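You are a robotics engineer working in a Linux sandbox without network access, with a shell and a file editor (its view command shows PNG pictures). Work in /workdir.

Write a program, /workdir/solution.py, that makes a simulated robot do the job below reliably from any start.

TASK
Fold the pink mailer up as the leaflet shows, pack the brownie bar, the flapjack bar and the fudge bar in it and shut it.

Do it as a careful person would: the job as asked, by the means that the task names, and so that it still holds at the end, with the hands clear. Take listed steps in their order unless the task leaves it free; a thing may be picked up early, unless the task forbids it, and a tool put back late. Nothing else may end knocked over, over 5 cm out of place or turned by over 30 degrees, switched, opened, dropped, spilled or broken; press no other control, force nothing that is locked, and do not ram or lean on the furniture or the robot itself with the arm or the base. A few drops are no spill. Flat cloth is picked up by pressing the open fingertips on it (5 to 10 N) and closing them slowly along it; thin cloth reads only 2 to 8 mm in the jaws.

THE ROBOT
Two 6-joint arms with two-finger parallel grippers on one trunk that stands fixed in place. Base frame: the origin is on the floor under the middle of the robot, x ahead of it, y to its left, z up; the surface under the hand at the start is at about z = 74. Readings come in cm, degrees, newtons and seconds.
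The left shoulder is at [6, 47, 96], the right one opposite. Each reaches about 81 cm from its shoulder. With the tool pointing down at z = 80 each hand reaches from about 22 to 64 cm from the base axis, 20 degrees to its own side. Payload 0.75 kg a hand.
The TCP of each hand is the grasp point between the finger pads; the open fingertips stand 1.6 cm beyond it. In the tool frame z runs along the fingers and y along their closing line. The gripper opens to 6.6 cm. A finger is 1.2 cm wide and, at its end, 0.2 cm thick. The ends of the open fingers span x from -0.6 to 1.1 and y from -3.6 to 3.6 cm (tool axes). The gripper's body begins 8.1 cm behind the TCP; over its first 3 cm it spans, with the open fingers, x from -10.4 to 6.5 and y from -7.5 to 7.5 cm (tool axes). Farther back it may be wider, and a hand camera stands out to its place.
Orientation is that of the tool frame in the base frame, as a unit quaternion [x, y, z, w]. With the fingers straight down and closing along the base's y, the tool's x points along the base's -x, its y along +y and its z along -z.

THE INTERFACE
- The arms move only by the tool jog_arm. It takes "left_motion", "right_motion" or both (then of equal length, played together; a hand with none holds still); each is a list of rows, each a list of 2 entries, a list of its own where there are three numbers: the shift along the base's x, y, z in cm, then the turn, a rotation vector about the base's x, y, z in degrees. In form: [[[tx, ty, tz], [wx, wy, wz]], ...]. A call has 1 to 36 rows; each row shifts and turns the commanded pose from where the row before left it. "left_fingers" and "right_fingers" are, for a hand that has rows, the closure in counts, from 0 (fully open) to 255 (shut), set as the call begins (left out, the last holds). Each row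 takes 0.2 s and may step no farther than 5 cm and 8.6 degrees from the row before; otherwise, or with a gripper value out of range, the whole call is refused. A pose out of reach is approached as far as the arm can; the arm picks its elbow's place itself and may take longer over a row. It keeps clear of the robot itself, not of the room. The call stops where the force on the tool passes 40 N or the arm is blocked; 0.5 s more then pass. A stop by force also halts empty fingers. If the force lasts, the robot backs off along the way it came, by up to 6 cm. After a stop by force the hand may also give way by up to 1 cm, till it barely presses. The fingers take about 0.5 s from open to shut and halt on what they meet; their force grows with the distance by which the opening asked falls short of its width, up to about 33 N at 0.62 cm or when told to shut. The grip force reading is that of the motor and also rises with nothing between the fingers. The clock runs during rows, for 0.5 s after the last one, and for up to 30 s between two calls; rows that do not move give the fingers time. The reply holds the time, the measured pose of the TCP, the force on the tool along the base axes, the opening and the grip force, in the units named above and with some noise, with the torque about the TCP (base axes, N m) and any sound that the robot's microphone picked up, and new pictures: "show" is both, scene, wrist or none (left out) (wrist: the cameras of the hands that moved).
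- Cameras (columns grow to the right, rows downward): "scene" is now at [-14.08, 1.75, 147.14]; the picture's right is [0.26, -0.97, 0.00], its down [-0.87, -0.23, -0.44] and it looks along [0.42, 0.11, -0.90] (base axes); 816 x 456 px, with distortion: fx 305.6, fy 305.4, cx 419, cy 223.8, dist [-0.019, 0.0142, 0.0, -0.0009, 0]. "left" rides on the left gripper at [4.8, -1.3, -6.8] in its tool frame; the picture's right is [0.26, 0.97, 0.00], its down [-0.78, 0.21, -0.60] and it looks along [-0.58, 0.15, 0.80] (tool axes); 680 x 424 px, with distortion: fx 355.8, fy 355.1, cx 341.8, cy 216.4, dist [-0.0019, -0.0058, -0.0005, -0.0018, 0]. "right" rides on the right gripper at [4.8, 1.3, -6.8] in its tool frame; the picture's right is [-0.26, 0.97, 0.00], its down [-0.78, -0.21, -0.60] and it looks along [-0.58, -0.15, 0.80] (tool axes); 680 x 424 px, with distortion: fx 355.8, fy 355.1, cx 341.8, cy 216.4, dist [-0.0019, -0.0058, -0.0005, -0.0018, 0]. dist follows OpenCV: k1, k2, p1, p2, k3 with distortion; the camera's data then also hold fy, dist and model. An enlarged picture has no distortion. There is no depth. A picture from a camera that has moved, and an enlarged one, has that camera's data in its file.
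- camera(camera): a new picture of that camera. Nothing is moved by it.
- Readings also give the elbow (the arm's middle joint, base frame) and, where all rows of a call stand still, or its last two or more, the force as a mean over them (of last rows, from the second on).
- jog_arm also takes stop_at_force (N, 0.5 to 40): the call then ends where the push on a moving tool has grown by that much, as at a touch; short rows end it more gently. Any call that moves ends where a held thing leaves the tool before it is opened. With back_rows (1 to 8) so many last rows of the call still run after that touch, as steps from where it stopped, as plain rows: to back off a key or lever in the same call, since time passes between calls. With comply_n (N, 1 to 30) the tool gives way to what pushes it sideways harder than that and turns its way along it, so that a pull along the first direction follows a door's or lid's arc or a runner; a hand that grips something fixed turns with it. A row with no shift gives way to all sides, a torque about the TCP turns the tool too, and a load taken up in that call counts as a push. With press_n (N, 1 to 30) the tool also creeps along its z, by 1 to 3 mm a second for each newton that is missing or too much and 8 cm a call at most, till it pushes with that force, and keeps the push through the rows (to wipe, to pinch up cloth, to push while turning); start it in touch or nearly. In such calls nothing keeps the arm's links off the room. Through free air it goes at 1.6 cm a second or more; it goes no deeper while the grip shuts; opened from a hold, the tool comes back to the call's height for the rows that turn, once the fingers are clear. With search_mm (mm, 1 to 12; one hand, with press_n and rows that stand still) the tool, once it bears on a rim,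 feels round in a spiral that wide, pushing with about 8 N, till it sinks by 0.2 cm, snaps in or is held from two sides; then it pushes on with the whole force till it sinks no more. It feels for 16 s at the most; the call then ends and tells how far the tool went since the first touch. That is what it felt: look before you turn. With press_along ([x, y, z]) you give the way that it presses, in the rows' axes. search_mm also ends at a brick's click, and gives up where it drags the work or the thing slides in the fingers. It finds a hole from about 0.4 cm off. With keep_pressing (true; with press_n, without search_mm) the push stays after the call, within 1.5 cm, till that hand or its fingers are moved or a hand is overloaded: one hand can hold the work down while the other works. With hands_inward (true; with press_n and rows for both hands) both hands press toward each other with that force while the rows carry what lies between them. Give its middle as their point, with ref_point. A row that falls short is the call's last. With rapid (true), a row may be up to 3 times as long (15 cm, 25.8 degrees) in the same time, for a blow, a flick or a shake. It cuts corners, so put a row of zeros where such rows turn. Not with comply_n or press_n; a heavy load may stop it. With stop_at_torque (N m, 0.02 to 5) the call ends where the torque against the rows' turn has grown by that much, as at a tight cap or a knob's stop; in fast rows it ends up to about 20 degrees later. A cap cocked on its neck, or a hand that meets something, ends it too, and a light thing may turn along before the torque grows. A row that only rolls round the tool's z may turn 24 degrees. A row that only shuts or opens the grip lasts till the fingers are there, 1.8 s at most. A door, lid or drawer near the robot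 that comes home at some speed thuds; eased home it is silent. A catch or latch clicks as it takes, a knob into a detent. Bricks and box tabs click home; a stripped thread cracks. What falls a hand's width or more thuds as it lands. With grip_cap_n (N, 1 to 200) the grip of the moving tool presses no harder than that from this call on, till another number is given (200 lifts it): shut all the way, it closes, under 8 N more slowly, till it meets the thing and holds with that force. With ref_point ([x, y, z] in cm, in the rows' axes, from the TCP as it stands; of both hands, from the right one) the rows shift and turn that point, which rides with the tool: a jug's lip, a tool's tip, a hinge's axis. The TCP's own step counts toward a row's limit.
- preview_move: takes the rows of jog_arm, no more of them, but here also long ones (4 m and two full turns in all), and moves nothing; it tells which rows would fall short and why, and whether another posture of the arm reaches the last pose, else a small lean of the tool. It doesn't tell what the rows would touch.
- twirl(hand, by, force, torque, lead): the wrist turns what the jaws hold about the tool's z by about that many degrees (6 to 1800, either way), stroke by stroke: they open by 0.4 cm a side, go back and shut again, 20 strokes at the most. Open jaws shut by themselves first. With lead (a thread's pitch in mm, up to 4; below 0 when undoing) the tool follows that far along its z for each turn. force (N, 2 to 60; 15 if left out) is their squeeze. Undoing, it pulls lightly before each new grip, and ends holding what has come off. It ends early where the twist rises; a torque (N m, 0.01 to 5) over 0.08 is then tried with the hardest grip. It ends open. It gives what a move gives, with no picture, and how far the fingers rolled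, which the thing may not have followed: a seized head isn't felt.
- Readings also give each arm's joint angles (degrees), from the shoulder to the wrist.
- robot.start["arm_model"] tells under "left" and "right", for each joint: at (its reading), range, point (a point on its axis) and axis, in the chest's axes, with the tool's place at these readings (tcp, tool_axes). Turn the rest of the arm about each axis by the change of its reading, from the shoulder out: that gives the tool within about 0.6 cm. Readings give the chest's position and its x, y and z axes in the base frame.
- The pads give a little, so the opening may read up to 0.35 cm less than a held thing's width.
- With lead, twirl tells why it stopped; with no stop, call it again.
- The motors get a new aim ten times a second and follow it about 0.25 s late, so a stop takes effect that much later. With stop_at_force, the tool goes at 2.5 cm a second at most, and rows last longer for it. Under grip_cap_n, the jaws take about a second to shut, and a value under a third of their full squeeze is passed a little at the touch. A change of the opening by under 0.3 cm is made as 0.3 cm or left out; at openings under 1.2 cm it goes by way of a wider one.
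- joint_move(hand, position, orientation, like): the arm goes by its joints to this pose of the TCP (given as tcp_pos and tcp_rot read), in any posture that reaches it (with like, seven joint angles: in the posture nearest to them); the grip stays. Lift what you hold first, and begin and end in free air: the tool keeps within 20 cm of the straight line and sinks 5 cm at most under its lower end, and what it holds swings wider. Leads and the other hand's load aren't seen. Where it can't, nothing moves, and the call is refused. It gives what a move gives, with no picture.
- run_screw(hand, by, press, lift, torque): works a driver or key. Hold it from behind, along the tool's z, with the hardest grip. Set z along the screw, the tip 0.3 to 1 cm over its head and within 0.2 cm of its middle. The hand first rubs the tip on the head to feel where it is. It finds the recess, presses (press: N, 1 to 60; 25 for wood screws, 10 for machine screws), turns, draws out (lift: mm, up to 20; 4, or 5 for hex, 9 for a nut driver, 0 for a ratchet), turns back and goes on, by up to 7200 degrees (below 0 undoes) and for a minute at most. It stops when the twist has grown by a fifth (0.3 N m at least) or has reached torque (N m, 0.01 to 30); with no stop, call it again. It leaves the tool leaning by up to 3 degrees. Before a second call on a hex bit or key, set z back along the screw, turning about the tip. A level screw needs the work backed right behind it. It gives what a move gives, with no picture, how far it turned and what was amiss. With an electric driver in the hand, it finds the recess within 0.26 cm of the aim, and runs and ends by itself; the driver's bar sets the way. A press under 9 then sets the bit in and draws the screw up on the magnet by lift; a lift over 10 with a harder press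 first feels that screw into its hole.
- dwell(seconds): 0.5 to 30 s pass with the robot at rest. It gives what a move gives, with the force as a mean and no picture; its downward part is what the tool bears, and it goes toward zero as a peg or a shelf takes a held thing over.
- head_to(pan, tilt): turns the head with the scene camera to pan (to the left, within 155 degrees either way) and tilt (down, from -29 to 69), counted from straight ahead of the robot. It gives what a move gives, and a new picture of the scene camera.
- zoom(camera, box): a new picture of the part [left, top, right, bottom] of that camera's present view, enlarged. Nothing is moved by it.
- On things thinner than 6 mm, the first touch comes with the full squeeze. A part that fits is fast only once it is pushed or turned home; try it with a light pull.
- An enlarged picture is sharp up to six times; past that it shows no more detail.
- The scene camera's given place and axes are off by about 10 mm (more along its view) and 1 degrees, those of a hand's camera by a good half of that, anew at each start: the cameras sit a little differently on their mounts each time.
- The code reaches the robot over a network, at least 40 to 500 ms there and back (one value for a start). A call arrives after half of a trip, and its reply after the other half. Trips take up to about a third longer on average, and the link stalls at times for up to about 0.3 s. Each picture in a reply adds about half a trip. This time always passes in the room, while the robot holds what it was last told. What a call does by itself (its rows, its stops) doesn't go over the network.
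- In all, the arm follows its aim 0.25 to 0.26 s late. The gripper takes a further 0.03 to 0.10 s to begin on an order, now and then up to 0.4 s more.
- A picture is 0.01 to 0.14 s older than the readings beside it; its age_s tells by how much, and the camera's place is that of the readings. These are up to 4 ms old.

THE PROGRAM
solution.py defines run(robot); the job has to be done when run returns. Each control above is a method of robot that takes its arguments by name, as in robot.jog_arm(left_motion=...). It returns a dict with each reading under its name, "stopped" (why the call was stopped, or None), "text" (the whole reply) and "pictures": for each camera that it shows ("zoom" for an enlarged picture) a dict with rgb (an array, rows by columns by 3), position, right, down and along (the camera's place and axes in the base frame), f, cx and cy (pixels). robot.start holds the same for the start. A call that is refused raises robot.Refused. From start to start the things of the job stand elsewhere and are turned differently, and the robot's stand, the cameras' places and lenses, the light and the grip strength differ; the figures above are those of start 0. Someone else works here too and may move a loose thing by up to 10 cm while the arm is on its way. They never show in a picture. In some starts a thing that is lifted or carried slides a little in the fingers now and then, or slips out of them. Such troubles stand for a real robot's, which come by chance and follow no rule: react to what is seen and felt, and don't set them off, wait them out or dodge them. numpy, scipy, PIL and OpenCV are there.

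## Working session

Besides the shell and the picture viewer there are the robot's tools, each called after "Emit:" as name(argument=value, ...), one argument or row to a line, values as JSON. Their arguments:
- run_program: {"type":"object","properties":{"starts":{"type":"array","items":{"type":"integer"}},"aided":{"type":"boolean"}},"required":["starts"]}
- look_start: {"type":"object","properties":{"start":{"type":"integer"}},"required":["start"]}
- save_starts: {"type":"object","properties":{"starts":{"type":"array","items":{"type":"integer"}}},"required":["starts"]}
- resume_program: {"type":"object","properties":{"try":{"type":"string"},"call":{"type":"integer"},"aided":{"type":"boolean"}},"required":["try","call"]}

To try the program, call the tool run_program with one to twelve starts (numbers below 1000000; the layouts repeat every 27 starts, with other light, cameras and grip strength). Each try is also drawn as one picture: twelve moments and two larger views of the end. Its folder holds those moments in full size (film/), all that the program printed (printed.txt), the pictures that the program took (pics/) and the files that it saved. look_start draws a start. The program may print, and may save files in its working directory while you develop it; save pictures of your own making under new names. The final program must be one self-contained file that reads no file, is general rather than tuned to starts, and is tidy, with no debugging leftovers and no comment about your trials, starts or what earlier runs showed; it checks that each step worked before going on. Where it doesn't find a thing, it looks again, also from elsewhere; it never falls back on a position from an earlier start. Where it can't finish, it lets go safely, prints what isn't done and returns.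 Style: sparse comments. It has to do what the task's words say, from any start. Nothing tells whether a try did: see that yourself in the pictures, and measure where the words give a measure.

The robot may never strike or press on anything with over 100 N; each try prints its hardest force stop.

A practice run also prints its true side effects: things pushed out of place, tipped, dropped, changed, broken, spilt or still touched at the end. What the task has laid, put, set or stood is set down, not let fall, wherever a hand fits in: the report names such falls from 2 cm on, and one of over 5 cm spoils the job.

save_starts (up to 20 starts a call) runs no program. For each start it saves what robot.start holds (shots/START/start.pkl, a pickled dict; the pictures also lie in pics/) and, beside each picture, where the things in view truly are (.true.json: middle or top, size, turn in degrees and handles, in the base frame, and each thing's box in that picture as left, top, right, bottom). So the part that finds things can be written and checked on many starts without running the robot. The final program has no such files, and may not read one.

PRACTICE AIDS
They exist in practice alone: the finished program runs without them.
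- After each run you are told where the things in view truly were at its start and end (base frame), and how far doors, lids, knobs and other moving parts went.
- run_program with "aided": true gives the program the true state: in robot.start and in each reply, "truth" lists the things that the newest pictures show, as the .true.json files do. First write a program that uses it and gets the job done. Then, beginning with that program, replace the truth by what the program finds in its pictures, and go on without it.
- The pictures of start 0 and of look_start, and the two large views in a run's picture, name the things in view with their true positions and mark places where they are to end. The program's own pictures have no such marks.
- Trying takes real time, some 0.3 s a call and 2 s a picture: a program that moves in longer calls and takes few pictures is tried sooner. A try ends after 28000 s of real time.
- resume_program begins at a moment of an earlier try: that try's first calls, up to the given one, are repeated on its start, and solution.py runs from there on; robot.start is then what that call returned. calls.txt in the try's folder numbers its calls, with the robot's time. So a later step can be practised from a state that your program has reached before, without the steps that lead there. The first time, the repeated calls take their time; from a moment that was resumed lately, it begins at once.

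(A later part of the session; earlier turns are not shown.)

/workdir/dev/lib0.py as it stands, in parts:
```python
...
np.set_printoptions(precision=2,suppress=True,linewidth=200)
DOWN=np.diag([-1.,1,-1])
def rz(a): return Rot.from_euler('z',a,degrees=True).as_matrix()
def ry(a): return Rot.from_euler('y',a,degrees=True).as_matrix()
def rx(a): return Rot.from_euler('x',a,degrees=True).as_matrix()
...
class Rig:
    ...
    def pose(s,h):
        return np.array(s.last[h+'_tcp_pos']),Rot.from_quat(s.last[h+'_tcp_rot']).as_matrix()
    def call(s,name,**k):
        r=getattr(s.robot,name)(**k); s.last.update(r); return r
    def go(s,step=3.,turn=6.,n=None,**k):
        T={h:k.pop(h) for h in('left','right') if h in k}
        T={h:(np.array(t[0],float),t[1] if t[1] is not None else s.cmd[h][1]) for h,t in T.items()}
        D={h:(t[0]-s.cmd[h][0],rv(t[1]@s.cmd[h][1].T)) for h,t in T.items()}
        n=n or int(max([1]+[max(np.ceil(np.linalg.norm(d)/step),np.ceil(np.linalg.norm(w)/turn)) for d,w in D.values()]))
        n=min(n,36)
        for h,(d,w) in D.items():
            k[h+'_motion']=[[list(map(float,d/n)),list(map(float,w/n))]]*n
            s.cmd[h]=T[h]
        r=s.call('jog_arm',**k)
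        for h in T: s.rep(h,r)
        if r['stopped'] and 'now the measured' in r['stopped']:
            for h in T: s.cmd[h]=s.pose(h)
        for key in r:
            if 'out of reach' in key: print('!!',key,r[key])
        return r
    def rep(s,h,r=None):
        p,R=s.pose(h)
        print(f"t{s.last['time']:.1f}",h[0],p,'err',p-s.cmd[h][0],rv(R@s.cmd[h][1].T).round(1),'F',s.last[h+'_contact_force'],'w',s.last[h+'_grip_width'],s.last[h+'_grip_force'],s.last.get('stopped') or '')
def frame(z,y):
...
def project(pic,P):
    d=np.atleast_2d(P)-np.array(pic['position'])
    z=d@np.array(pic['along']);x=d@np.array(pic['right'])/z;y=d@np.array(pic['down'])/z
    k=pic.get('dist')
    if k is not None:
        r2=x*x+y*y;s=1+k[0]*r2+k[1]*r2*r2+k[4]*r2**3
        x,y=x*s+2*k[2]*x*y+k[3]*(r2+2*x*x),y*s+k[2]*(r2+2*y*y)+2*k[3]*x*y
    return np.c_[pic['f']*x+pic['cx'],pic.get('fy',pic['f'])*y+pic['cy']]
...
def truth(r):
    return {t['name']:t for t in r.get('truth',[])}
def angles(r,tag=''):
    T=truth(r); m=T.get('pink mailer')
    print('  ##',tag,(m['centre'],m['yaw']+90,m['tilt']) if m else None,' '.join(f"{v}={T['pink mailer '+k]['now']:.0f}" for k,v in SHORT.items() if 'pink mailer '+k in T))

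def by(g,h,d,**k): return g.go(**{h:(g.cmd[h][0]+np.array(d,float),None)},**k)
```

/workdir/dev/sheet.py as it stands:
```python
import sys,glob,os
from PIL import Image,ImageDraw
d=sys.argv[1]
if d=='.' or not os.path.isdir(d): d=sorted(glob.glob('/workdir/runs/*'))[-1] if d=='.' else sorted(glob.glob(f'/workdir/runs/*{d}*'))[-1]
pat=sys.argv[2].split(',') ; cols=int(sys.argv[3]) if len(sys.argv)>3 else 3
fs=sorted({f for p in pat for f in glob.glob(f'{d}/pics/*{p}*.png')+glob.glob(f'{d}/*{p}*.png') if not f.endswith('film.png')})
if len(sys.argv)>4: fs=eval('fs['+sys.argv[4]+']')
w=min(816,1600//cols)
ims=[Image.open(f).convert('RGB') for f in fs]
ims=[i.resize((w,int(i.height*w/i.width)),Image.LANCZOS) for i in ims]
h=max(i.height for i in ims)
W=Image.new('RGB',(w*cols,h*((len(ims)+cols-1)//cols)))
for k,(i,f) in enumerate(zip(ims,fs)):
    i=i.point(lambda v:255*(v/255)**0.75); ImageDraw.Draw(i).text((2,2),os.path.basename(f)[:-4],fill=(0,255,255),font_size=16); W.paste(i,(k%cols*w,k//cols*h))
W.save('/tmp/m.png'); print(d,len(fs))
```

Emit:
run_program(
  starts=[7],
  aided=true,
)

```text
start 7: the program ran to its end; ended at 28 s after 21 calls; force stops 0; side effects: bake box is still touched; picture: runs/009_start7/film.png
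truly, at the start (base frame, cm): pink mailer middle [33.8, 2.4, 74.1], turned -94.0 degrees; brownie bar middle [50.7, 26.0, 74.9], turned 96.0 degrees; pink mailer inside top [34.2, 2.3, 74.2], turned -94.0 degrees; flapjack bar middle [54.9, -37.2, 74.8], turned 18.0 degrees; fudge bar middle [46.4, -27.8, 74.8], turned 9.0 degrees; pink mailer right inner wall middle [32.4, -17.2, 74.1], turned to 0.0 degrees (shut 90.0, open 0.0); pink mailer right wall top middle [32.7, -13.8, 74.1], turned to 0.0 degrees (shut 90.0, open 0.0); pink mailer right outer wall middle [32.9, -10.4, 74.1], turned to 0.0 degrees (shut 90.0, open 0.0); pink mailer left outer wall middle [34.7, 15.1, 74.1], turned to 0.0 degrees (shut 90.0, open 0.0); pink mailer right back ear middle [42.1, -10.3, 74.1], turned to 0.0 degrees (shut 90.0, open 0.0); pink mailer left wall top middle [34.9, 18.6, 74.1], turned to 0.0 degrees (shut 90.0, open 0.0); pink mailer left front ear middle [25.5, 15.0, 74.1], turned to -0.0 degrees (shut 90.0, open 0.0); pink mailer left back ear middle [43.8, 13.8, 74.1], turned to 0.0 degrees (shut 90.0, open 0.0); pink mailer front wall middle [24.6, 3.0, 74.1], turned to 0.0 degrees (shut 90.0, open 0.0); pink mailer left inner wall middle [35.2, 21.9, 74.1], turned to 0.0 degrees (shut 90.0, open 0.0); pink mailer back wall middle [43.1, 1.7, 74.1], turned to -0.0 degrees (shut 90.0, open 0.0)
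truly, at the end (base frame, cm): pink mailer middle [34.0, 2.1, 74.1], turned -94.0 degrees; brownie bar middle [50.7, 26.0, 74.9], turned 96.0 degrees; pink mailer inside top [34.4, 2.1, 74.2], turned -94.0 degrees; flapjack bar middle [54.9, -37.2, 74.8], turned 18.0 degrees; fudge bar middle [46.4, -27.8, 74.8], turned 9.0 degrees; pink mailer left outer wall middle [34.9, 14.9, 74.1], turned to 0.0 degrees (shut 90.0, open 0.0); pink mailer right inner wall middle [32.7, -17.4, 74.1], turned to 0.0 degrees (shut 90.0, open 0.0); pink mailer back wall middle [43.3, 1.5, 74.1], turned to -0.0 degrees (shut 90.0, open 0.0); pink mailer left wall top middle [35.1, 18.3, 74.1], turned to -0.0 degrees (shut 90.0, open 0.0); pink mailer front wall middle [24.8, 2.8, 74.1], turned to 0.0 degrees (shut 90.0, open 0.0); pink mailer left back ear middle [44.0, 13.6, 74.1], turned to 0.0 degrees (shut 90.0, open 0.0); pink mailer left front ear middle [25.7, 14.8, 74.1], turned to 0.0 degrees (shut 90.0, open 0.0); pink mailer right wall top middle [33.0, -14.1, 74.1], turned to -0.0 degrees (shut 90.0, open 0.0); pink mailer left inner wall middle [35.3, 21.7, 74.1], turned to -0.0 degrees (shut 90.0, open 0.0); pink mailer right outer wall middle [33.2, -10.6, 74.1], turned to 0.0 degrees (shut 90.0, open 0.0); pink mailer right front ear middle [24.1, -9.3, 74.1], turned to 0.0 degrees (shut 90.0, open 0.0)
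truly, parts that move: pink mailer right inner wall turns from 90 (shut) to 0 (open) degrees: 0 at the start, 0 to 0 on the way, 0 at the end; pink mailer right wall top turns from 90 (shut) to 0 (open) degrees: 0 at the start, 0 to 0 on the way, -0 at the end; pink mailer right outer wall turns from 90 (shut) to 0 (open) degrees: 0 at the start, 0 to 0 on the way, 0 at the end; pink mailer left outer wall turns from 90 (shut) to 0 (open) degrees: 0 at the start, 0 to 0 on the way, 0 at the end; pink mailer right back ear turns from 90 (shut) to 0 (open) degrees: 0 at the start, 0 to 0 on the way, 0 at the end; pink mailer left wall top turns from 90 (shut) to 0 (open) degrees: 0 at the start, 0 to 0 on the way, -0 at the end; pink mailer left front ear turns from 90 (shut) to 0 (open) degrees: -0 at the start, -0 to -0 on the way, 0 at the end; pink mailer left back ear turns from 90 (shut) to 0 (open) degrees: 0 at the start, 0 to 0 on the way, 0 at the end
t2.2 l [34.03  7.31 79.  ] err [-0.35  0.14  0.61] [-0.4 -0.2  0. ] F [0.6, -0.9, 3.9] w 0.0 21.6 
t2.2 r [ 32.81 -18.17  78.81] err [ 0.19 -0.17  0.64] [ 0.2 -0.6 -0.5] F [0.6, 0.8, 3.7] w 6.6 0.0 
t5.4 l [33.98  7.17 75.53] err [-0.4  -0.    1.14] [-1.2  0.   0.4] F [-7.2, 10.2, 18.3] w 0.0 21.3 
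t9.8 r [ 32.62 -18.23  76.17] err [-0.   -0.23  1.5 ] [ 0.3 -0.4 -0.6] F [2.9, 2.7, -0.4] w 6.6 0.0 stopped in row 19 (right hand): the force on the tool changed by as much as was asked; the commanded pose now lies on the row's line, as far along as the tool got
t15.9 r [ 32.43 -18.31  76.14] err [-0.19 -0.31  1.47] [-0.1 -0.2 -0.4] F [1.6, 1.6, -1.5] w 0.0 20.1 
  ## pushed ([34.0, 2.1, 74.1], -4.0, 0) F=0 B=-0 lfe=0 rfe=0 lbe=0 rbe=0 lo=-0 lt=0 ro=0 rt=-0 ri=0
t17.4 r [ 32.27 -18.45  76.32] err [-0.35 -0.45  0.95] [-0.5  0.4 -0.2] F [2.6, 2.1, -5.5] w 0.0 21.0 
  ## 0.7 ([34.0, 2.1, 74.1], -4.0, 0) F=0 B=-0 lfe=0 rfe=0 lbe=0 rbe=0 lo=0 lt=0 ro=0 rt=-0 ri=0
t18.9 r [ 32.25 -18.45  76.94] err [-0.37 -0.45  0.87] [-0.5  0.4 -0.2] F [3.5, 3.1, -6.3] w 0.0 20.4 
  ## 0.7 ([34.0, 2.1, 74.1], -4.0, 0) F=0 B=-0 lfe=0 rfe=0 lbe=0 rbe=0 lo=-0 lt=0 ro=0 rt=-0 ri=0
t20.5 r [ 32.2  -18.48  77.89] err [-0.42 -0.48  0.82] [-0.6  0.4 -0.1] F [1.7, 2.1, -6.7] w 0.0 20.3 
  ## 1 ([34.0, 2.1, 74.1], -4.0, 0) F=0 B=-0 lfe=0 rfe=0 lbe=0 rbe=0 lo=-0 lt=0 ro=0 rt=-0 ri=0
t21.9 r [ 32.15 -18.57  78.95] err [-0.47 -0.57  0.88] [-0.7  0.5 -0.1] F [1.3, 1.0, -6.8] w 0.0 20.2 
  ## 1 ([34.0, 2.1, 74.1], -4.0, 0) F=0 B=-0 lfe=0 rfe=0 lbe=0 rbe=0 lo=-0 lt=0 ro=0 rt=-0 ri=0
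t23.4 r [ 32.04 -18.62  79.84] err [-0.58 -0.62  0.77] [-0.8  0.6 -0.2] F [-0.2, 0.3, -5.7] w 0.0 20.5 
  ## 1 ([34.0, 2.1, 74.1], -4.0, 0) F=0 B=-0 lfe=0 rfe=0 lbe=0 lo=0 lt=0 li=-0 ro=0 rt=-0 ri=0
t24.9 r [ 32.09 -18.58  80.75] err [-0.53 -0.58  0.68] [-0.8  0.6 -0.2] F [0.0, -0.5, -6.7] w 0.0 20.9 
  ## 1 ([34.0, 2.1, 74.1], -4.0, 0) F=0 B=-0 lfe=0 rfe=0 lbe=0 lo=-0 lt=0 li=-0 ro=0 rt=-0 ri=0
t26.3 r [ 32.31 -21.    81.2 ] err [-0.31 -0.    1.13] [-0.3  0.4 -0.1] F [6.1, 6.6, -4.3] w 6.59 0.0 
t27.6 r [ 32.24 -24.02  81.43] err [-0.38 -0.02  1.36] [-0.2  0.5  0. ] F [5.8, 6.0, -4.1] w 6.59 0.1 
  ## off ([34.0, 2.1, 74.1], -4.0, 0) F=0 B=-0 lfe=0 rfe=0 lbe=0 lo=0 lt=-0 li=-0 ro=0 rt=-0 ri=0
```

```bash
cd /workdir; d=$(ls -d runs/* | tail -1); cat $d/printed.txt | head -8; python3 dev/sheet.py . zoom,_right 4 1:
```

```text
t2.2 l [34.03  7.31 79.  ] err [-0.35  0.14  0.61] [-0.4 -0.2  0. ] F [0.6, -0.9, 3.9] w 0.0 21.6 
t2.2 r [ 32.81 -18.17  78.81] err [ 0.19 -0.17  0.64] [ 0.2 -0.6 -0.5] F [0.6, 0.8, 3.7] w 6.6 0.0 
t5.4 l [33.98  7.17 75.53] err [-0.4  -0.    1.14] [-1.2  0.   0.4] F [-7.2, 10.2, 18.3] w 0.0 21.3 
t9.8 r [ 32.62 -18.23  76.17] err [-0.   -0.23  1.5 ] [ 0.3 -0.4 -0.6] F [2.9, 2.7, -0.4] w 6.6 0.0 stopped in row 19 (right hand): the force on the tool changed by as much as was asked; the commanded pose now lies on the row's line, as far along as the tool got
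t15.9 r [ 32.43 -18.31  76.14] err [-0.19 -0.31  1.47] [-0.1 -0.2 -0.4] F [1.6, 1.6, -1.5] w 0.0 20.1 
  ## pushed ([34.0, 2.1, 74.1], -4.0, 0) F=0 B=-0 lfe=0 rfe=0 lbe=0 rbe=0 lo=-0 lt=0 ro=0 rt=-0 ri=0
t17.4 r [ 32.27 -18.45  76.32] err [-0.35 -0.45  0.95] [-0.5  0.4 -0.2] F [2.6, 2.1, -5.5] w 0.0 21.0 
  ## 0.7 ([34.0, 2.1, 74.1], -4.0, 0) F=0 B=-0 lfe=0 rfe=0 lbe=0 rbe=0 lo=0 lt=0 ro=0 rt=-0 ri=0
/workdir/runs/009_start7 12
```

View /tmp/m.png

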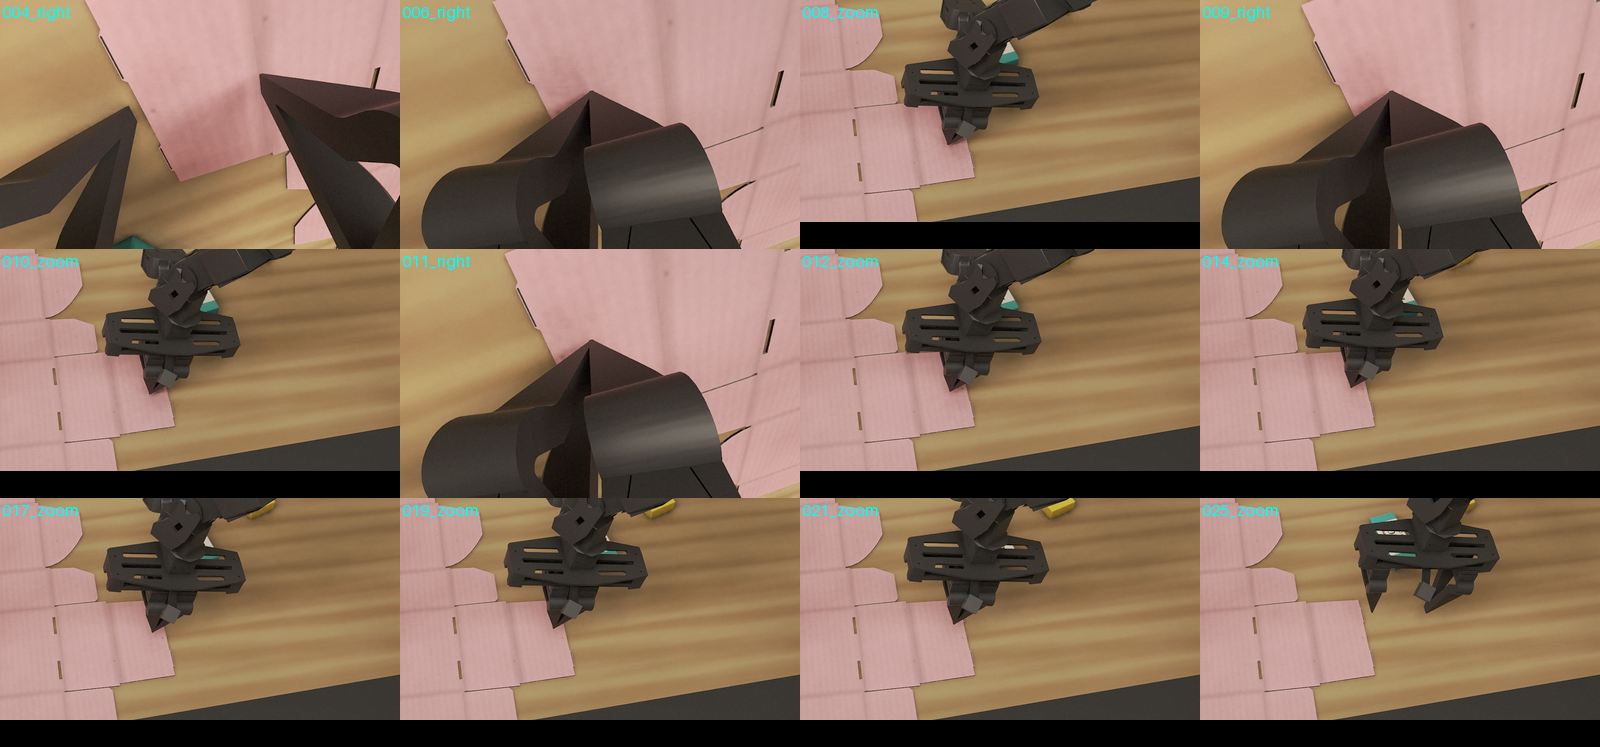

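```bash
cd /workdir; python3 - <<'E'
s=open('dev/lib0.py').read()
s=s.replace("DOWN=np.diag","""_log=None
def print(*a):
    global _log
    import builtins
    if __name__=='lib0': return builtins.print(*a)
    if _log is None: _log=open('log.txt','w')
    builtins.print(*a,file=_log,flush=True)
DOWN=np.diag""",1)
s=s.replace("""        if r['stopped'] and 'now the measured' in r['stopped']:
            for h in T: s.cmd[h]=s.pose(h)
""","""        if r['stopped'] and 'now the measured' in r['stopped']:
            for h in T: s.cmd[h]=s.pose(h)
        elif r['stopped'] and "row's line" in r['stopped']:
            for h,(d,w) in D.items():
                if np.linalg.norm(d)>0:
                    u=d/np.linalg.norm(d); s.cmd[h]=(T[h][0]+u*((s.pose(h)[0]-T[h][0])@u),T[h][1])
""").replace("s.last.get('stopped') or ''","(s.last.get('stopped') or '')[:18]+(s.last.get('stopped') or '')[28:70]")
s+='''
def counts(w): return int(round(np.clip(255*(1-w/6.6),0,255)))
'''
open('dev/lib0.py','w').write(s)
E
cat > /tmp/e.py <<'E'
def run(robot):
    g=Rig(robot)
    m=truth(robot.start)['pink mailer']; B=rz(m['yaw']+90); C=np.array(m['centre'][:2]+[74.])
    def at(p,R,fy=0): return (C+B@np.array(p,float)-B@R@np.array([.25,fy,1.6]),B@R)
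    RL=rx(-30)@DOWN
    g.go(left=at([0,4,3],RL),left_fingers=255)
    g.go(left=at([0,4,-1],RL),n=6)
    for tilt in (8,25,45):
        print('TILT',tilt)
        RR=rx(tilt)@DOWN
        g.go(right=at([0,-23.3,2],RR,-3.4),right_fingers=0)
        by(g,'right',[0,0,-3.5],n=24,stop_at_force=2.5)
        by(g,'right',[0,0,-1],n=3,show='wrist')
        for w in (5.8,5,4.2,3.4):
            r=by(g,'right',[0,0,-.4*np.sin(np.radians(tilt))],n=2,right_fingers=counts(w),show='wrist'); angles(r)
        for z in (1.5,1,1,1):
            r=by(g,'right',[0,0.15,z],n=3,show='wrist' ); angles(r)
        r=by(g,'right',[0,-4,0],n=3,right_fingers=0,show='wrist'); angles(r)
E
cat dev/lib0.py /tmp/e.py > solution.py
```

```text
(no output)
```

Emit:
run_program(
  starts=[7],
  aided=true,
)

```text
start 7: the program ran to its end; ended at 58 s after 38 calls; force stops 1, the hardest at 57 N; side effects: bake box is still touched; picture: runs/010_start7/film.png
truly, at the start (base frame, cm): pink mailer middle [33.8, 2.4, 74.1], turned -94.0 degrees; brownie bar middle [50.7, 26.0, 74.9], turned 96.0 degrees; pink mailer inside top [34.2, 2.3, 74.2], turned -94.0 degrees; flapjack bar middle [54.9, -37.2, 74.8], turned 18.0 degrees; fudge bar middle [46.4, -27.8, 74.8], turned 9.0 degrees; pink mailer right inner wall middle [32.4, -17.2, 74.1], turned to 0.0 degrees (shut 90.0, open 0.0); pink mailer right wall top middle [32.7, -13.8, 74.1], turned to 0.0 degrees (shut 90.0, open 0.0); pink mailer right outer wall middle [32.9, -10.4, 74.1], turned to 0.0 degrees (shut 90.0, open 0.0); pink mailer left outer wall middle [34.7, 15.1, 74.1], turned to 0.0 degrees (shut 90.0, open 0.0); pink mailer right back ear middle [42.1, -10.3, 74.1], turned to 0.0 degrees (shut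 90.0, open 0.0); pink mailer left wall top middle [34.9, 18.6, 74.1], turned to 0.0 degrees (shut 90.0, open 0.0); pink mailer left front ear middle [25.5, 15.0, 74.1], turned to -0.0 degrees (shut 90.0, open 0.0); pink mailer left back ear middle [43.8, 13.8, 74.1], turned to 0.0 degrees (shut 90.0, open 0.0); pink mailer front wall middle [24.6, 3.0, 74.1], turned to 0.0 degrees (shut 90.0, open 0.0); pink mailer left inner wall middle [35.2, 21.9, 74.1], turned to 0.0 degrees (shut 90.0, open 0.0); pink mailer back wall middle [43.1, 1.7, 74.1], turned to -0.0 degrees (shut 90.0, open 0.0)
truly, at the end (base frame, cm): pink mailer middle [34.0, 2.0, 74.1], turned -94.0 degrees; brownie bar middle [50.7, 26.0, 74.9], turned 96.0 degrees; pink mailer inside top [34.4, 2.0, 74.2], turned -94.0 degrees; flapjack bar middle [54.9, -37.2, 74.8], turned 18.0 degrees; fudge bar middle [46.4, -27.8, 74.8], turned 9.0 degrees; pink mailer left outer wall middle [34.9, 14.8, 74.1], turned to 0.0 degrees (shut 90.0, open 0.0); pink mailer right inner wall middle [32.7, -17.5, 74.1], turned to 0.0 degrees (shut 90.0, open 0.0); pink mailer back wall middle [43.3, 1.4, 74.1], turned to -0.0 degrees (shut 90.0, open 0.0); pink mailer left wall top middle [35.1, 18.2, 74.1], turned to -0.0 degrees (shut 90.0, open 0.0); pink mailer right wall top middle [32.9, -14.2, 74.1], turned to -0.0 degrees (shut 90.0, open 0.0); pink mailer front wall middle [24.8, 2.7, 74.1], turned to 0.0 degrees (shut 90.0, open 0.0); pink mailer left back ear middle [44.0, 13.5, 74.1], turned to 0.0 degrees (shut 90.0, open 0.0); pink mailer left front ear middle [25.7, 14.7, 74.1], turned to 0.0 degrees (shut 90.0, open 0.0); pink mailer right outer wall middle [33.1, -10.7, 74.1], turned to 0.0 degrees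 (shut 90.0, open 0.0); pink mailer left inner wall middle [35.3, 21.6, 74.1], turned to -0.0 degrees (shut 90.0, open 0.0); pink mailer right back ear middle [42.3, -10.6, 74.1], turned to 0.0 degrees (shut 90.0, open 0.0)
truly, parts that move: pink mailer right inner wall turns from 90 (shut) to 0 (open) degrees: 0 at the start, 0 to 0 on the way, 0 at the end; pink mailer right wall top turns from 90 (shut) to 0 (open) degrees: 0 at the start, 0 to 0 on the way, -0 at the end; pink mailer right outer wall turns from 90 (shut) to 0 (open) degrees: 0 at the start, 0 to 0 on the way, 0 at the end; pink mailer left outer wall turns from 90 (shut) to 0 (open) degrees: 0 at the start, 0 to 0 on the way, 0 at the end; pink mailer right back ear turns from 90 (shut) to 0 (open) degrees: 0 at the start, 0 to 0 on the way, 0 at the end; pink mailer left wall top turns from 90 (shut) to 0 (open) degrees: 0 at the start, 0 to 0 on the way, -0 at the end; pink mailer left front ear turns from 90 (shut) to 0 (open) degrees: -0 at the start, -0 to -0 on the way, 0 at the end; pink mailer left back ear turns from 90 (shut) to 0 (open) degrees: 0 at the start, 0 to 0 on the way, 0 at the end
```

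```bash
cd /workdir; d=$(ls -d runs/* | tail -1); cat $d/log.txt | sed 's/F=.*ro=/ro=/'; python3 dev/sheet.py . _right 5 1:
```

```text
t2.2 l [34.03  7.31 79.  ] err [-0.35  0.14  0.61] [-0.4 -0.2  0. ] F [0.6, -0.9, 3.9] w 0.0 21.6 
t4.1 l [33.98  7.18 75.53] err [-0.4   0.01  1.14] [-1.   0.1  0.4] F [-6.4, 8.7, 15.0] w 0.0 21.5 
TILT 8
t6.3 r [ 32.98 -18.02  78.63] err [ 0.34 -0.3   0.57] [ 0.4 -0.5 -0.6] F [1.8, 0.5, 3.6] w 6.6 0.1 
t10.7 r [ 32.77 -17.97  76.08] err [ 0.13 -0.25  1.52] [ 0.2 -0.5 -0.6] F [-1.0, -0.2, -0.3] w 6.58 0.0 stopped in row 19 d): the force on the tool changed by as mu
t11.9 r [ 32.8  -17.96  76.07] err [ 0.16 -0.24  0.99] [ 0.4 -0.5 -0.7] F [-4.6, -6.0, 22.4] w 6.6 0.2 
t13.3 r [ 32.79 -18.29  76.  ] err [ 0.15 -0.57  0.98] [ 0.1 -0.2 -1. ] F [-6.5, -8.5, 28.5] w 5.96 4.3 
  ##  ([34.0, 2.0, 74.1], -4.0, 0) ro=0 rt=0 ri=0
t14.6 r [ 32.78 -18.68  75.9 ] err [ 0.14 -0.96  0.93] [-0.3  0.  -1.2] F [-8.8, -13.5, 28.4] w 5.14 5.4 
  ##  ([34.0, 2.0, 74.1], -4.0, 0) ro=0 rt=0 ri=0
t15.9 r [ 32.8  -18.99  75.83] err [ 0.16 -1.27  0.92] [-0.6  0.3 -1.2] F [-10.4, -15.9, 34.2] w 4.5 6.9 
  ##  ([34.0, 2.0, 74.1], -4.0, 0) ro=0 rt=0 ri=0
t16.8 r [ 32.76 -19.25  75.82] err [ 0.12 -1.53  0.96] [-1.   0.6 -1.5] F [-2.5, -2.5, 0.7] w 3.97 0.1 stopped in row 1 (): the force on the tool passed its limit 
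  ##  ([34.0, 2.1, 74.1], -4.0, 0) ro=0 rt=0 ri=0
t18.1 r [ 32.51 -19.49  76.66] err [-0.25 -0.39 -0.66] [-0.8  0.6  0. ] F [0.6, -0.2, -6.0] w 3.98 0.0 
  ##  ([34.0, 2.0, 74.1], -4.0, 0) ro=-0 rt=0 ri=0
t19.4 r [ 32.5  -19.42  77.55] err [-0.26 -0.47 -0.77] [-0.8  0.7  0. ] F [0.4, -1.8, -5.6] w 3.98 0.0 
  ##  ([34.0, 2.0, 74.1], -4.0, 0) ro=-0 rt=0 ri=0
t20.7 r [ 32.54 -19.25  78.55] err [-0.22 -0.45 -0.77] [-0.9  0.7  0.2] F [0.4, -1.1, -6.7] w 3.98 0.1 
  ##  ([34.0, 2.0, 74.1], -4.0, 0) ro=-0 rt=0 ri=0
t22.0 r [ 32.61 -19.05  79.56] err [-0.15 -0.4  -0.76] [-0.9  0.7  0. ] F [0.4, -1.0, -7.3] w 3.98 0.1 
  ##  ([34.0, 2.0, 74.1], -4.0, 0) ro=-0 rt=0 ri=0
t23.4 r [ 32.72 -22.31  80.01] err [-0.04  0.34 -0.31] [-0.3  0.4  0.1] F [5.7, 6.8, -4.4] w 6.59 0.1 
  ##  ([34.0, 2.0, 74.1], -4.0, 0) ro=-0 rt=0 ri=0
TILT 25
t25.1 r [ 32.75 -17.95  79.19] err [0.16 0.51 0.3 ] [ 0.5 -0.7  0.2] F [-0.4, 1.3, 3.5] w 6.59 0.0 
t27.5 r [ 32.59 -18.2   78.04] err [-0.    0.26  2.65] [ 0.1 -0.2  0.3] F [-1.4, 0.1, -2.4] w 6.59 0.1 stopped in row 9 (): the force on the tool changed by as muc
t28.8 r [ 32.69 -18.08  77.47] err [0.1  0.38 0.43] [ 0.4 -0.3 -0.1] F [-0.9, -0.2, 4.3] w 6.59 0.1 
t30.1 r [ 32.66 -18.12  77.27] err [0.07 0.34 0.4 ] [ 0.4 -0.3  0.1] F [-1.9, -1.1, 5.1] w 5.78 0.1 
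  ##  ([34.0, 2.0, 74.1], -4.0, 0) ro=-0 rt=0 ri=0
t31.4 r [ 32.78 -18.13  77.17] err [0.19 0.33 0.47] [ 0.3 -0.5 -0.5] F [0.7, 1.3, 4.5] w 4.99 0.1 
  ##  ([34.0, 2.0, 74.1], -4.0, 0) ro=-0 rt=0 ri=0
t32.8 r [ 32.8  -18.15  76.96] err [0.21 0.31 0.43] [ 0.3 -0.6 -0.4] F [0.1, 0.4, 4.0] w 4.19 0.0 
  ##  ([34.0, 2.0, 74.1], -4.0, 0) ro=-0 rt=0 ri=0
t34.1 r [ 32.7  -18.11  76.8 ] err [0.11 0.35 0.44] [ 0.5 -0.6  0.2] F [-1.4, 1.3, 4.1] w 3.38 0.0 
  ##  ([34.0, 2.0, 74.1], -4.0, 0) ro=-0 rt=0 ri=0
t35.4 r [ 32.43 -18.32  77.36] err [-0.16 -0.01 -0.5 ] [-0.1  0.4  0.3] F [2.6, 0.7, -7.0] w 3.38 0.0 
  ##  ([34.0, 2.0, 74.1], -4.0, 0) ro=-0 rt=0 ri=0
t36.7 r [ 32.46 -18.35  78.4 ] err [-0.13 -0.19 -0.46] [-0.1  0.3  0.1] F [2.5, 0.9, -7.0] w 3.38 0.1 
  ##  ([34.0, 2.0, 74.1], -4.0, 0) ro=-0 rt=0 ri=0
t38.0 r [ 32.38 -18.39  79.26] err [-0.21 -0.38 -0.6 ] [-0.5  0.5 -0.2] F [-0.6, -1.0, -6.5] w 3.38 0.1 
  ##  ([34.0, 2.0, 74.1], -4.0, 0) ro=-0 rt=0 ri=0
t39.4 r [ 32.39 -18.18  80.32] err [-0.2  -0.32 -0.54] [-0.5  0.6 -0.1] F [-0.4, -2.0, -6.5] w 3.38 0.1 
  ##  ([34.0, 2.0, 74.1], -4.0, 0) ro=-0 rt=0 ri=0
t40.7 r [ 32.57 -21.45  80.71] err [-0.02  0.41 -0.15] [-0.   0.   0.1] F [6.8, 5.0, -4.6] w 6.59 0.1 
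  ##  ([34.0, 2.0, 74.1], -4.0, 0) ro=-0 rt=0 ri=0
TILT 45
t42.4 r [ 32.72 -19.03  79.97] err [0.21 0.56 0.43] [ 0.2 -0.7 -0.4] F [0.6, 1.8, 4.2] w 6.59 0.0 
t45.2 r [ 32.44 -19.27  78.42] err [-0.07  0.32  2.38] [ 0.1  0.1 -0.4] F [2.3, 1.1, -6.0] w 6.59 0.1 stopped in row 11 d): the force on the tool changed by as mu
t46.5 r [ 32.53 -19.28  77.92] err [0.02 0.31 0.5 ] [ 0.3 -0.3 -0.6] F [-2.2, 0.7, 4.6] w 6.59 0.0 
t47.6 r [ 32.51 -19.29  77.59] err [-0.    0.3   0.45] [ 0.4 -0.3 -0.7] F [-2.1, -1.3, 5.4] w 5.78 0.1 
  ##  ([34.0, 2.0, 74.1], -4.0, 0) ro=-0 rt=0 ri=-0
t48.9 r [ 32.46 -19.34  77.39] err [-0.05  0.25  0.54] [ 0.2 -0.2 -0.7] F [-4.5, -1.0, 4.6] w 4.99 0.0 
  ##  ([34.0, 2.0, 74.1], -4.0, 0) ro=-0 rt=0 ri=-0
t50.0 r [ 32.39 -19.34  77.02] err [-0.12  0.25  0.45] [ 0.3  0.  -0.6] F [-4.0, -2.0, 4.9] w 4.19 0.0 
  ##  ([34.0, 2.0, 74.1], -4.0, 0) ro=-0 rt=0 ri=-0
t51.1 r [ 32.34 -19.32  76.73] err [-0.17  0.27  0.44] [ 0.4  0.1 -0.4] F [-4.3, -1.4, 6.3] w 3.38 0.0 
  ##  ([34.0, 2.0, 74.1], -4.0, 0) ro=-0 rt=0 ri=-0
t52.4 r [ 32.39 -19.29  77.71] err [-0.12  0.15 -0.08] [ 0.2  0.5 -0.4] F [1.3, 1.0, -8.1] w 3.38 0.0 
  ##  ([34.0, 2.0, 74.1], -4.0, 0) ro=0 rt=-0 ri=0
t53.7 r [ 32.57 -19.28  78.64] err [ 0.06  0.01 -0.15] [ 0.1  0.5 -0.6] F [2.6, -0.2, -8.6] w 3.38 0.0 
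  ##  ([34.0, 2.0, 74.1], -4.0, 0) ro=0 rt=-0 ri=0
t55.0 r [ 32.57 -19.13  79.61] err [ 0.06  0.01 -0.18] [ 0.1  0.5 -0.6] F [2.7, -0.7, -7.5] w 3.38 0.1 
  ##  ([34.0, 2.0, 74.1], -4.0, 0) ro=0 rt=-0 ri=0
t56.4 r [ 32.62 -19.08  80.58] err [ 0.11 -0.09 -0.21] [ 0.1  0.5 -0.6] F [2.1, -0.2, -7.8] w 3.38 0.1 
  ##  ([34.0, 2.0, 74.1], -4.0, 0) ro=0 rt=-0 ri=0
t57.7 r [ 32.5  -22.51  80.89] err [-0.01  0.48  0.1 ] [ 0.1  0.5 -0.8] F [5.6, 3.1, -6.7] w 6.59 0.0 
  ##  ([34.0, 2.0, 74.1], -4.0, 0) ro=0 rt=-0 ri=0
/workdir/runs/010_start7 30
```

View /tmp/m.png

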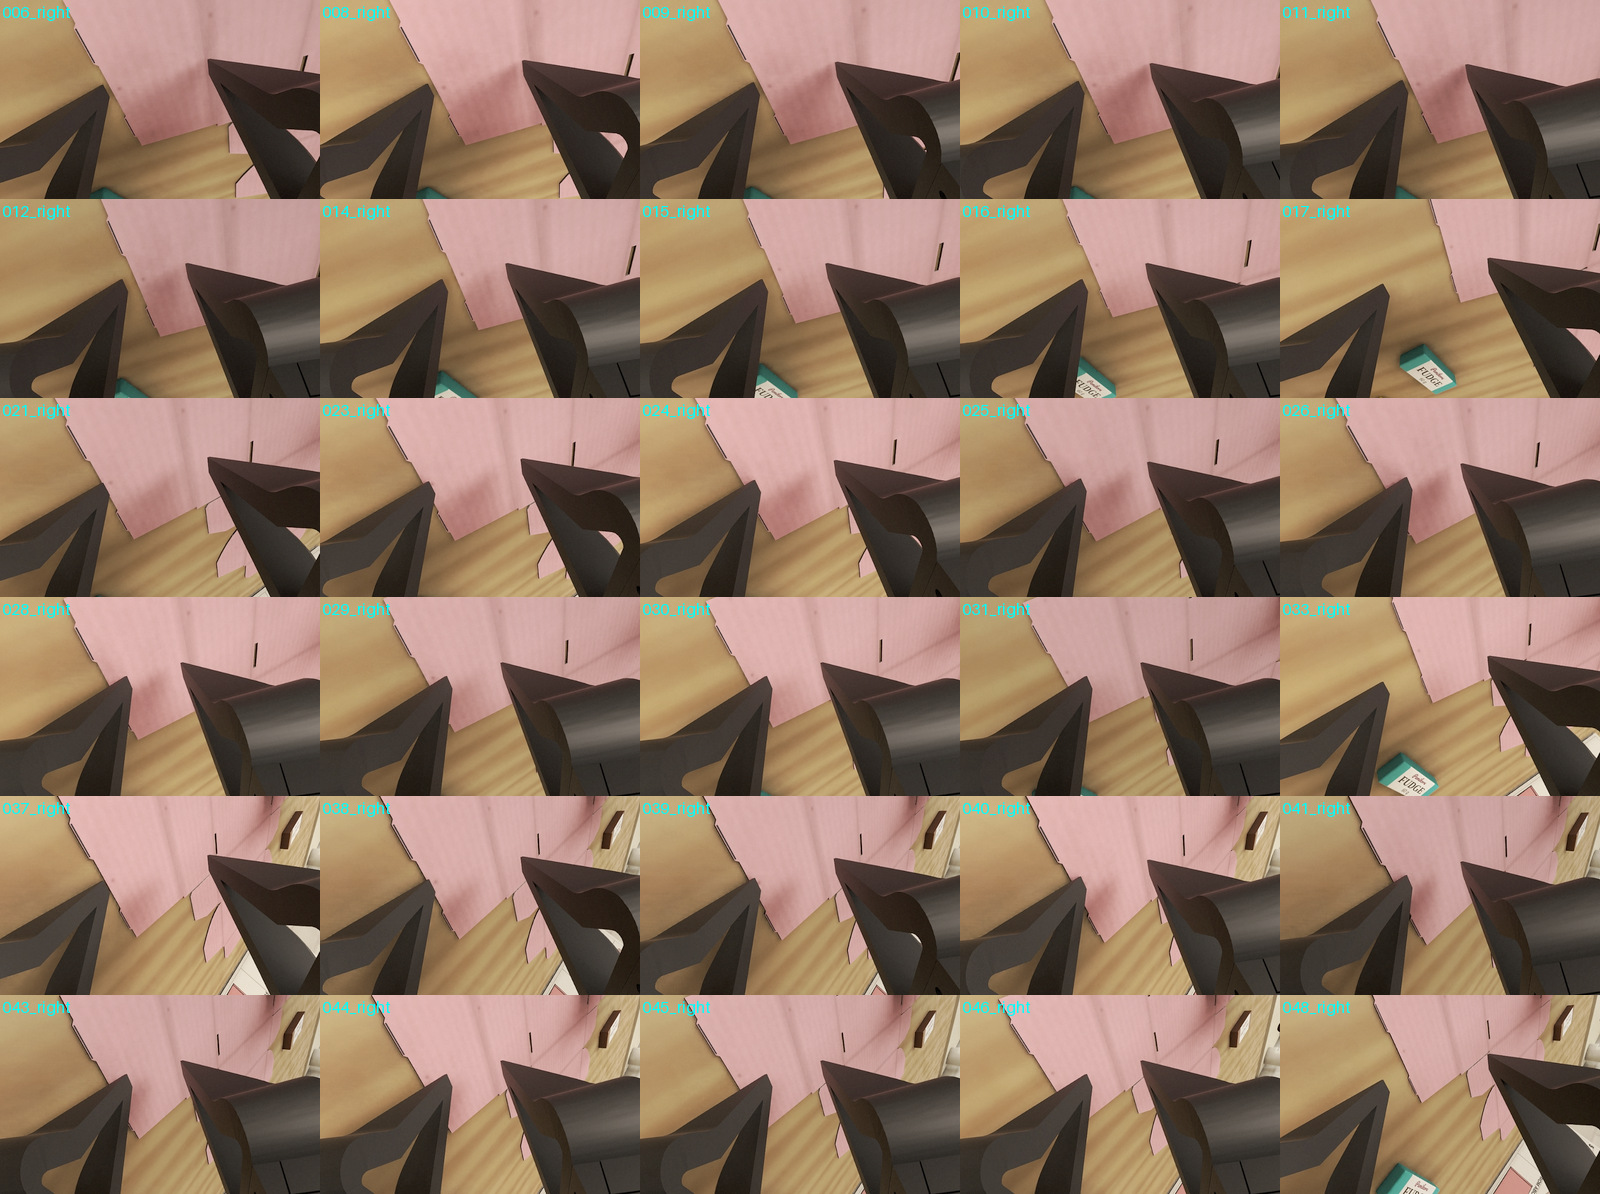

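```bash
cd /workdir
cat > /tmp/e.py <<'E'
import pickle
def run(robot):
    g=Rig(robot); D=[]; rng=np.random.default_rng(1)
    def rec(r): D.append((dict(g.cmd),{k:v for k,v in r.items()}))
    rec(g.go(left=([30,38,100],DOWN),right=([30,-38,100],DOWN)))
    r=g.call('head_to',pan=0,tilt=52); pic=r['pictures']['scene']; rec(r)
    m=truth(robot.start)['pink mailer']; B=rz(m['yaw']+90); C=np.array(m['centre'][:2]+[74.])
    for p,w in (([8,0,0],120),([-3,12,0],65),([-3,-12,0],65),([20,0,0],65)):
        c=project(pic,C+B@np.array(p))[0]
        rec(g.call('zoom',camera='scene',box=[int(c[0]-w),int(c[1]-w*.62),int(c[0]+w),int(c[1]+w*.62)]))
    for i in range(26):
        T={}
        for h,s in (('left',1),('right',-1)):
            if i%3==0 or i==1:
                p=np.array([rng.uniform(28,40),s*rng.uniform(11,20)-2,rng.uniform(81,93)])
                R=rx(-s*rng.uniform(0,40))@ry(rng.uniform(-15,10))@rz(rng.uniform(-40,40)+(0 if i<14 else s*90))@DOWN
            else:
                p=g.cmd[h][0]+rng.normal(0,1,3)*[1,1,.7]; R=Rot.from_rotvec(rng.normal(0,3,3),degrees=True).as_matrix()@g.cmd[h][1]
            T[h]=(p,R)
        rec(g.go(**T,show='wrist' if i%3!=2 else 'none'))
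    pickle.dump((dict(robot.start),D),open('out.pkl','wb'))
E
cat dev/lib0.py /tmp/e.py > solution.py
```

```text
(no output)
```

Emit:
run_program(
  starts=[11],
  aided=true,
)

```text
start 11: the program ran to its end; ended at 47 s after 32 calls; force stops 0; side effects: none; picture: runs/011_start11/film.png
truly, at the start (base frame, cm): pink mailer middle [36.3, -4.7, 74.1], turned -111.0 degrees; brownie bar middle [36.4, 24.6, 74.9], turned -60.0 degrees; pink mailer inside top [36.7, -4.8, 74.2], turned -111.0 degrees; flapjack bar middle [29.1, -39.4, 74.8], turned -120.0 degrees; fudge bar middle [48.6, -40.4, 74.8], turned 114.0 degrees; pink mailer left outer wall middle [40.9, 7.3, 74.1], turned to 0.0 degrees (shut 90.0, open 0.0); pink mailer left front ear middle [32.1, 9.9, 74.1], turned to -0.0 degrees (shut 90.0, open 0.0); pink mailer left wall top middle [42.2, 10.5, 74.1], turned to 0.0 degrees (shut 90.0, open 0.0); pink mailer front wall middle [27.6, -1.3, 74.1], turned to 0.0 degrees (shut 90.0, open 0.0); pink mailer left inner wall middle [43.4, 13.6, 74.1], turned to 0.0 degrees (shut 90.0, open 0.0); pink mailer left back ear middle [49.2, 3.3, 74.1], turned to 0.0 degrees (shut 90.0, open 0.0); pink mailer back wall middle [45.0, -8.0, 74.1], turned to -0.0 degrees (shut 90.0, open 0.0); pink mailer right front ear middle [23.4, -12.6, 74.1], turned to -0.0 degrees (shut 90.0, open 0.0); pink mailer right outer wall middle [31.6, -16.6, 74.1], turned to 0.0 degrees (shut 90.0, open 0.0); pink mailer left lid wing middle [57.7, -1.0, 74.1], turned to 0.0 degrees (shut 90.0, open 0.0); pink mailer lid middle [53.5, -11.4, 74.1], turned to -0.0 degrees (shut 90.0, open 0.0)
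truly, at the end (base frame, cm): pink mailer middle [36.3, -4.7, 74.1], turned -111.0 degrees; brownie bar middle [36.4, 24.6, 74.9], turned -60.0 degrees; pink mailer inside top [36.7, -4.8, 74.2], turned -111.0 degrees; flapjack bar middle [29.1, -39.4, 74.8], turned -120.0 degrees; fudge bar middle [48.6, -40.4, 74.8], turned 114.0 degrees; pink mailer left front ear middle [32.1, 9.9, 74.1], turned to -0.0 degrees (shut 90.0, open 0.0); pink mailer right wall top middle [30.4, -19.8, 74.1], turned to 0.0 degrees (shut 90.0, open 0.0); pink mailer right inner wall middle [29.2, -23.0, 74.1], turned to 0.0 degrees (shut 90.0, open 0.0); pink mailer right outer wall middle [31.6, -16.6, 74.1], turned to 0.0 degrees (shut 90.0, open 0.0); pink mailer right back ear middle [40.4, -19.2, 74.1], turned to 0.0 degrees (shut 90.0, open 0.0); pink mailer left outer wall middle [40.9, 7.3, 74.1], turned to 0.0 degrees (shut 90.0, open 0.0); pink mailer left wall top middle [42.2, 10.5, 74.1], turned to 0.0 degrees (shut 90.0, open 0.0); pink mailer front wall middle [27.6, -1.3, 74.1], turned to 0.0 degrees (shut 90.0, open 0.0); pink mailer right front ear middle [23.4, -12.6, 74.1], turned to -0.0 degrees (shut 90.0, open 0.0); pink mailer left inner wall middle [43.4, 13.6, 74.1], turned to 0.0 degrees (shut 90.0, open 0.0); pink mailer right lid wing middle [49.6, -21.8, 74.1], turned to 0.0 degrees (shut 90.0, open 0.0)
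truly, parts that move: pink mailer left outer wall turns from 90 (shut) to 0 (open) degrees: 0 at the start, 0 to 0 on the way, 0 at the end; pink mailer left front ear turns from 90 (shut) to 0 (open) degrees: -0 at the start, -0 to -0 on the way, -0 at the end; pink mailer left wall top turns from 90 (shut) to 0 (open) degrees: 0 at the start, 0 to 0 on the way, 0 at the end; pink mailer front wall turns from 90 (shut) to 0 (open) degrees: 0 at the start, 0 to 0 on the way, 0 at the end; pink mailer left inner wall turns from 90 (shut) to 0 (open) degrees: 0 at the start, 0 to 0 on the way, 0 at the end; pink mailer left back ear turns from 90 (shut) to 0 (open) degrees: 0 at the start, 0 to 0 on the way, 0 at the end; pink mailer back wall turns from 90 (shut) to 0 (open) degrees: -0 at the start, -0 to -0 on the way, -0 at the end; pink mailer right front ear turns from 90 (shut) to 0 (open) degrees: -0 at the start, -0 to -0 on the way, -0 at the end
```

```bash
cd /workdir; d=$(ls -d runs/* | tail -1); grep -c . $d/log.txt; grep -E '!!|stopped' $d/log.txt; cat > /tmp/v.py <<E
import sys,pickle,cv2; sys.path.insert(0,'dev')
from lib0 import *
st,D=pickle.load(open('$d/out.pkl','rb'))
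m=truth(st)['pink mailer']; B=rz(m['yaw']+90); C=np.array(m['centre'][:2]+[74.2])
pic=D[2][1]['pictures']['zoom']
S=25
Y,X=np.meshgrid(np.arange(26,-26,-1/S),np.arange(33,-15,-1/S))
P=C+np.c_[X.ravel(),Y.ravel(),0*X.ravel()]@B.T
uv=project(pic,P).reshape(*X.shape,2).astype('f4')
im=cv2.remap(pic['rgb'],uv[...,0],uv[...,1],cv2.INTER_CUBIC)
cv2.imwrite('/tmp/m.png',im[:,:,::-1])
E
python3 /tmp/v.py
```

```text
57
!! left hand out of reach, approached as far as the arm can row 14 (row 14: joint 6 at its end (1 is at the shoulder); short by 0.3 cm and 3.0 degrees)
!! left hand out of reach, approached as far as the arm can row 1 (row 1: joint 6 at its end (1 is at the shoulder); short by 0.4 cm and 4.0 degrees)
!! right hand out of reach, approached as far as the arm can row 1 (row 1: joint 6 at its end (1 is at the shoulder); short by 1.5 cm and 3.0 degrees)
```

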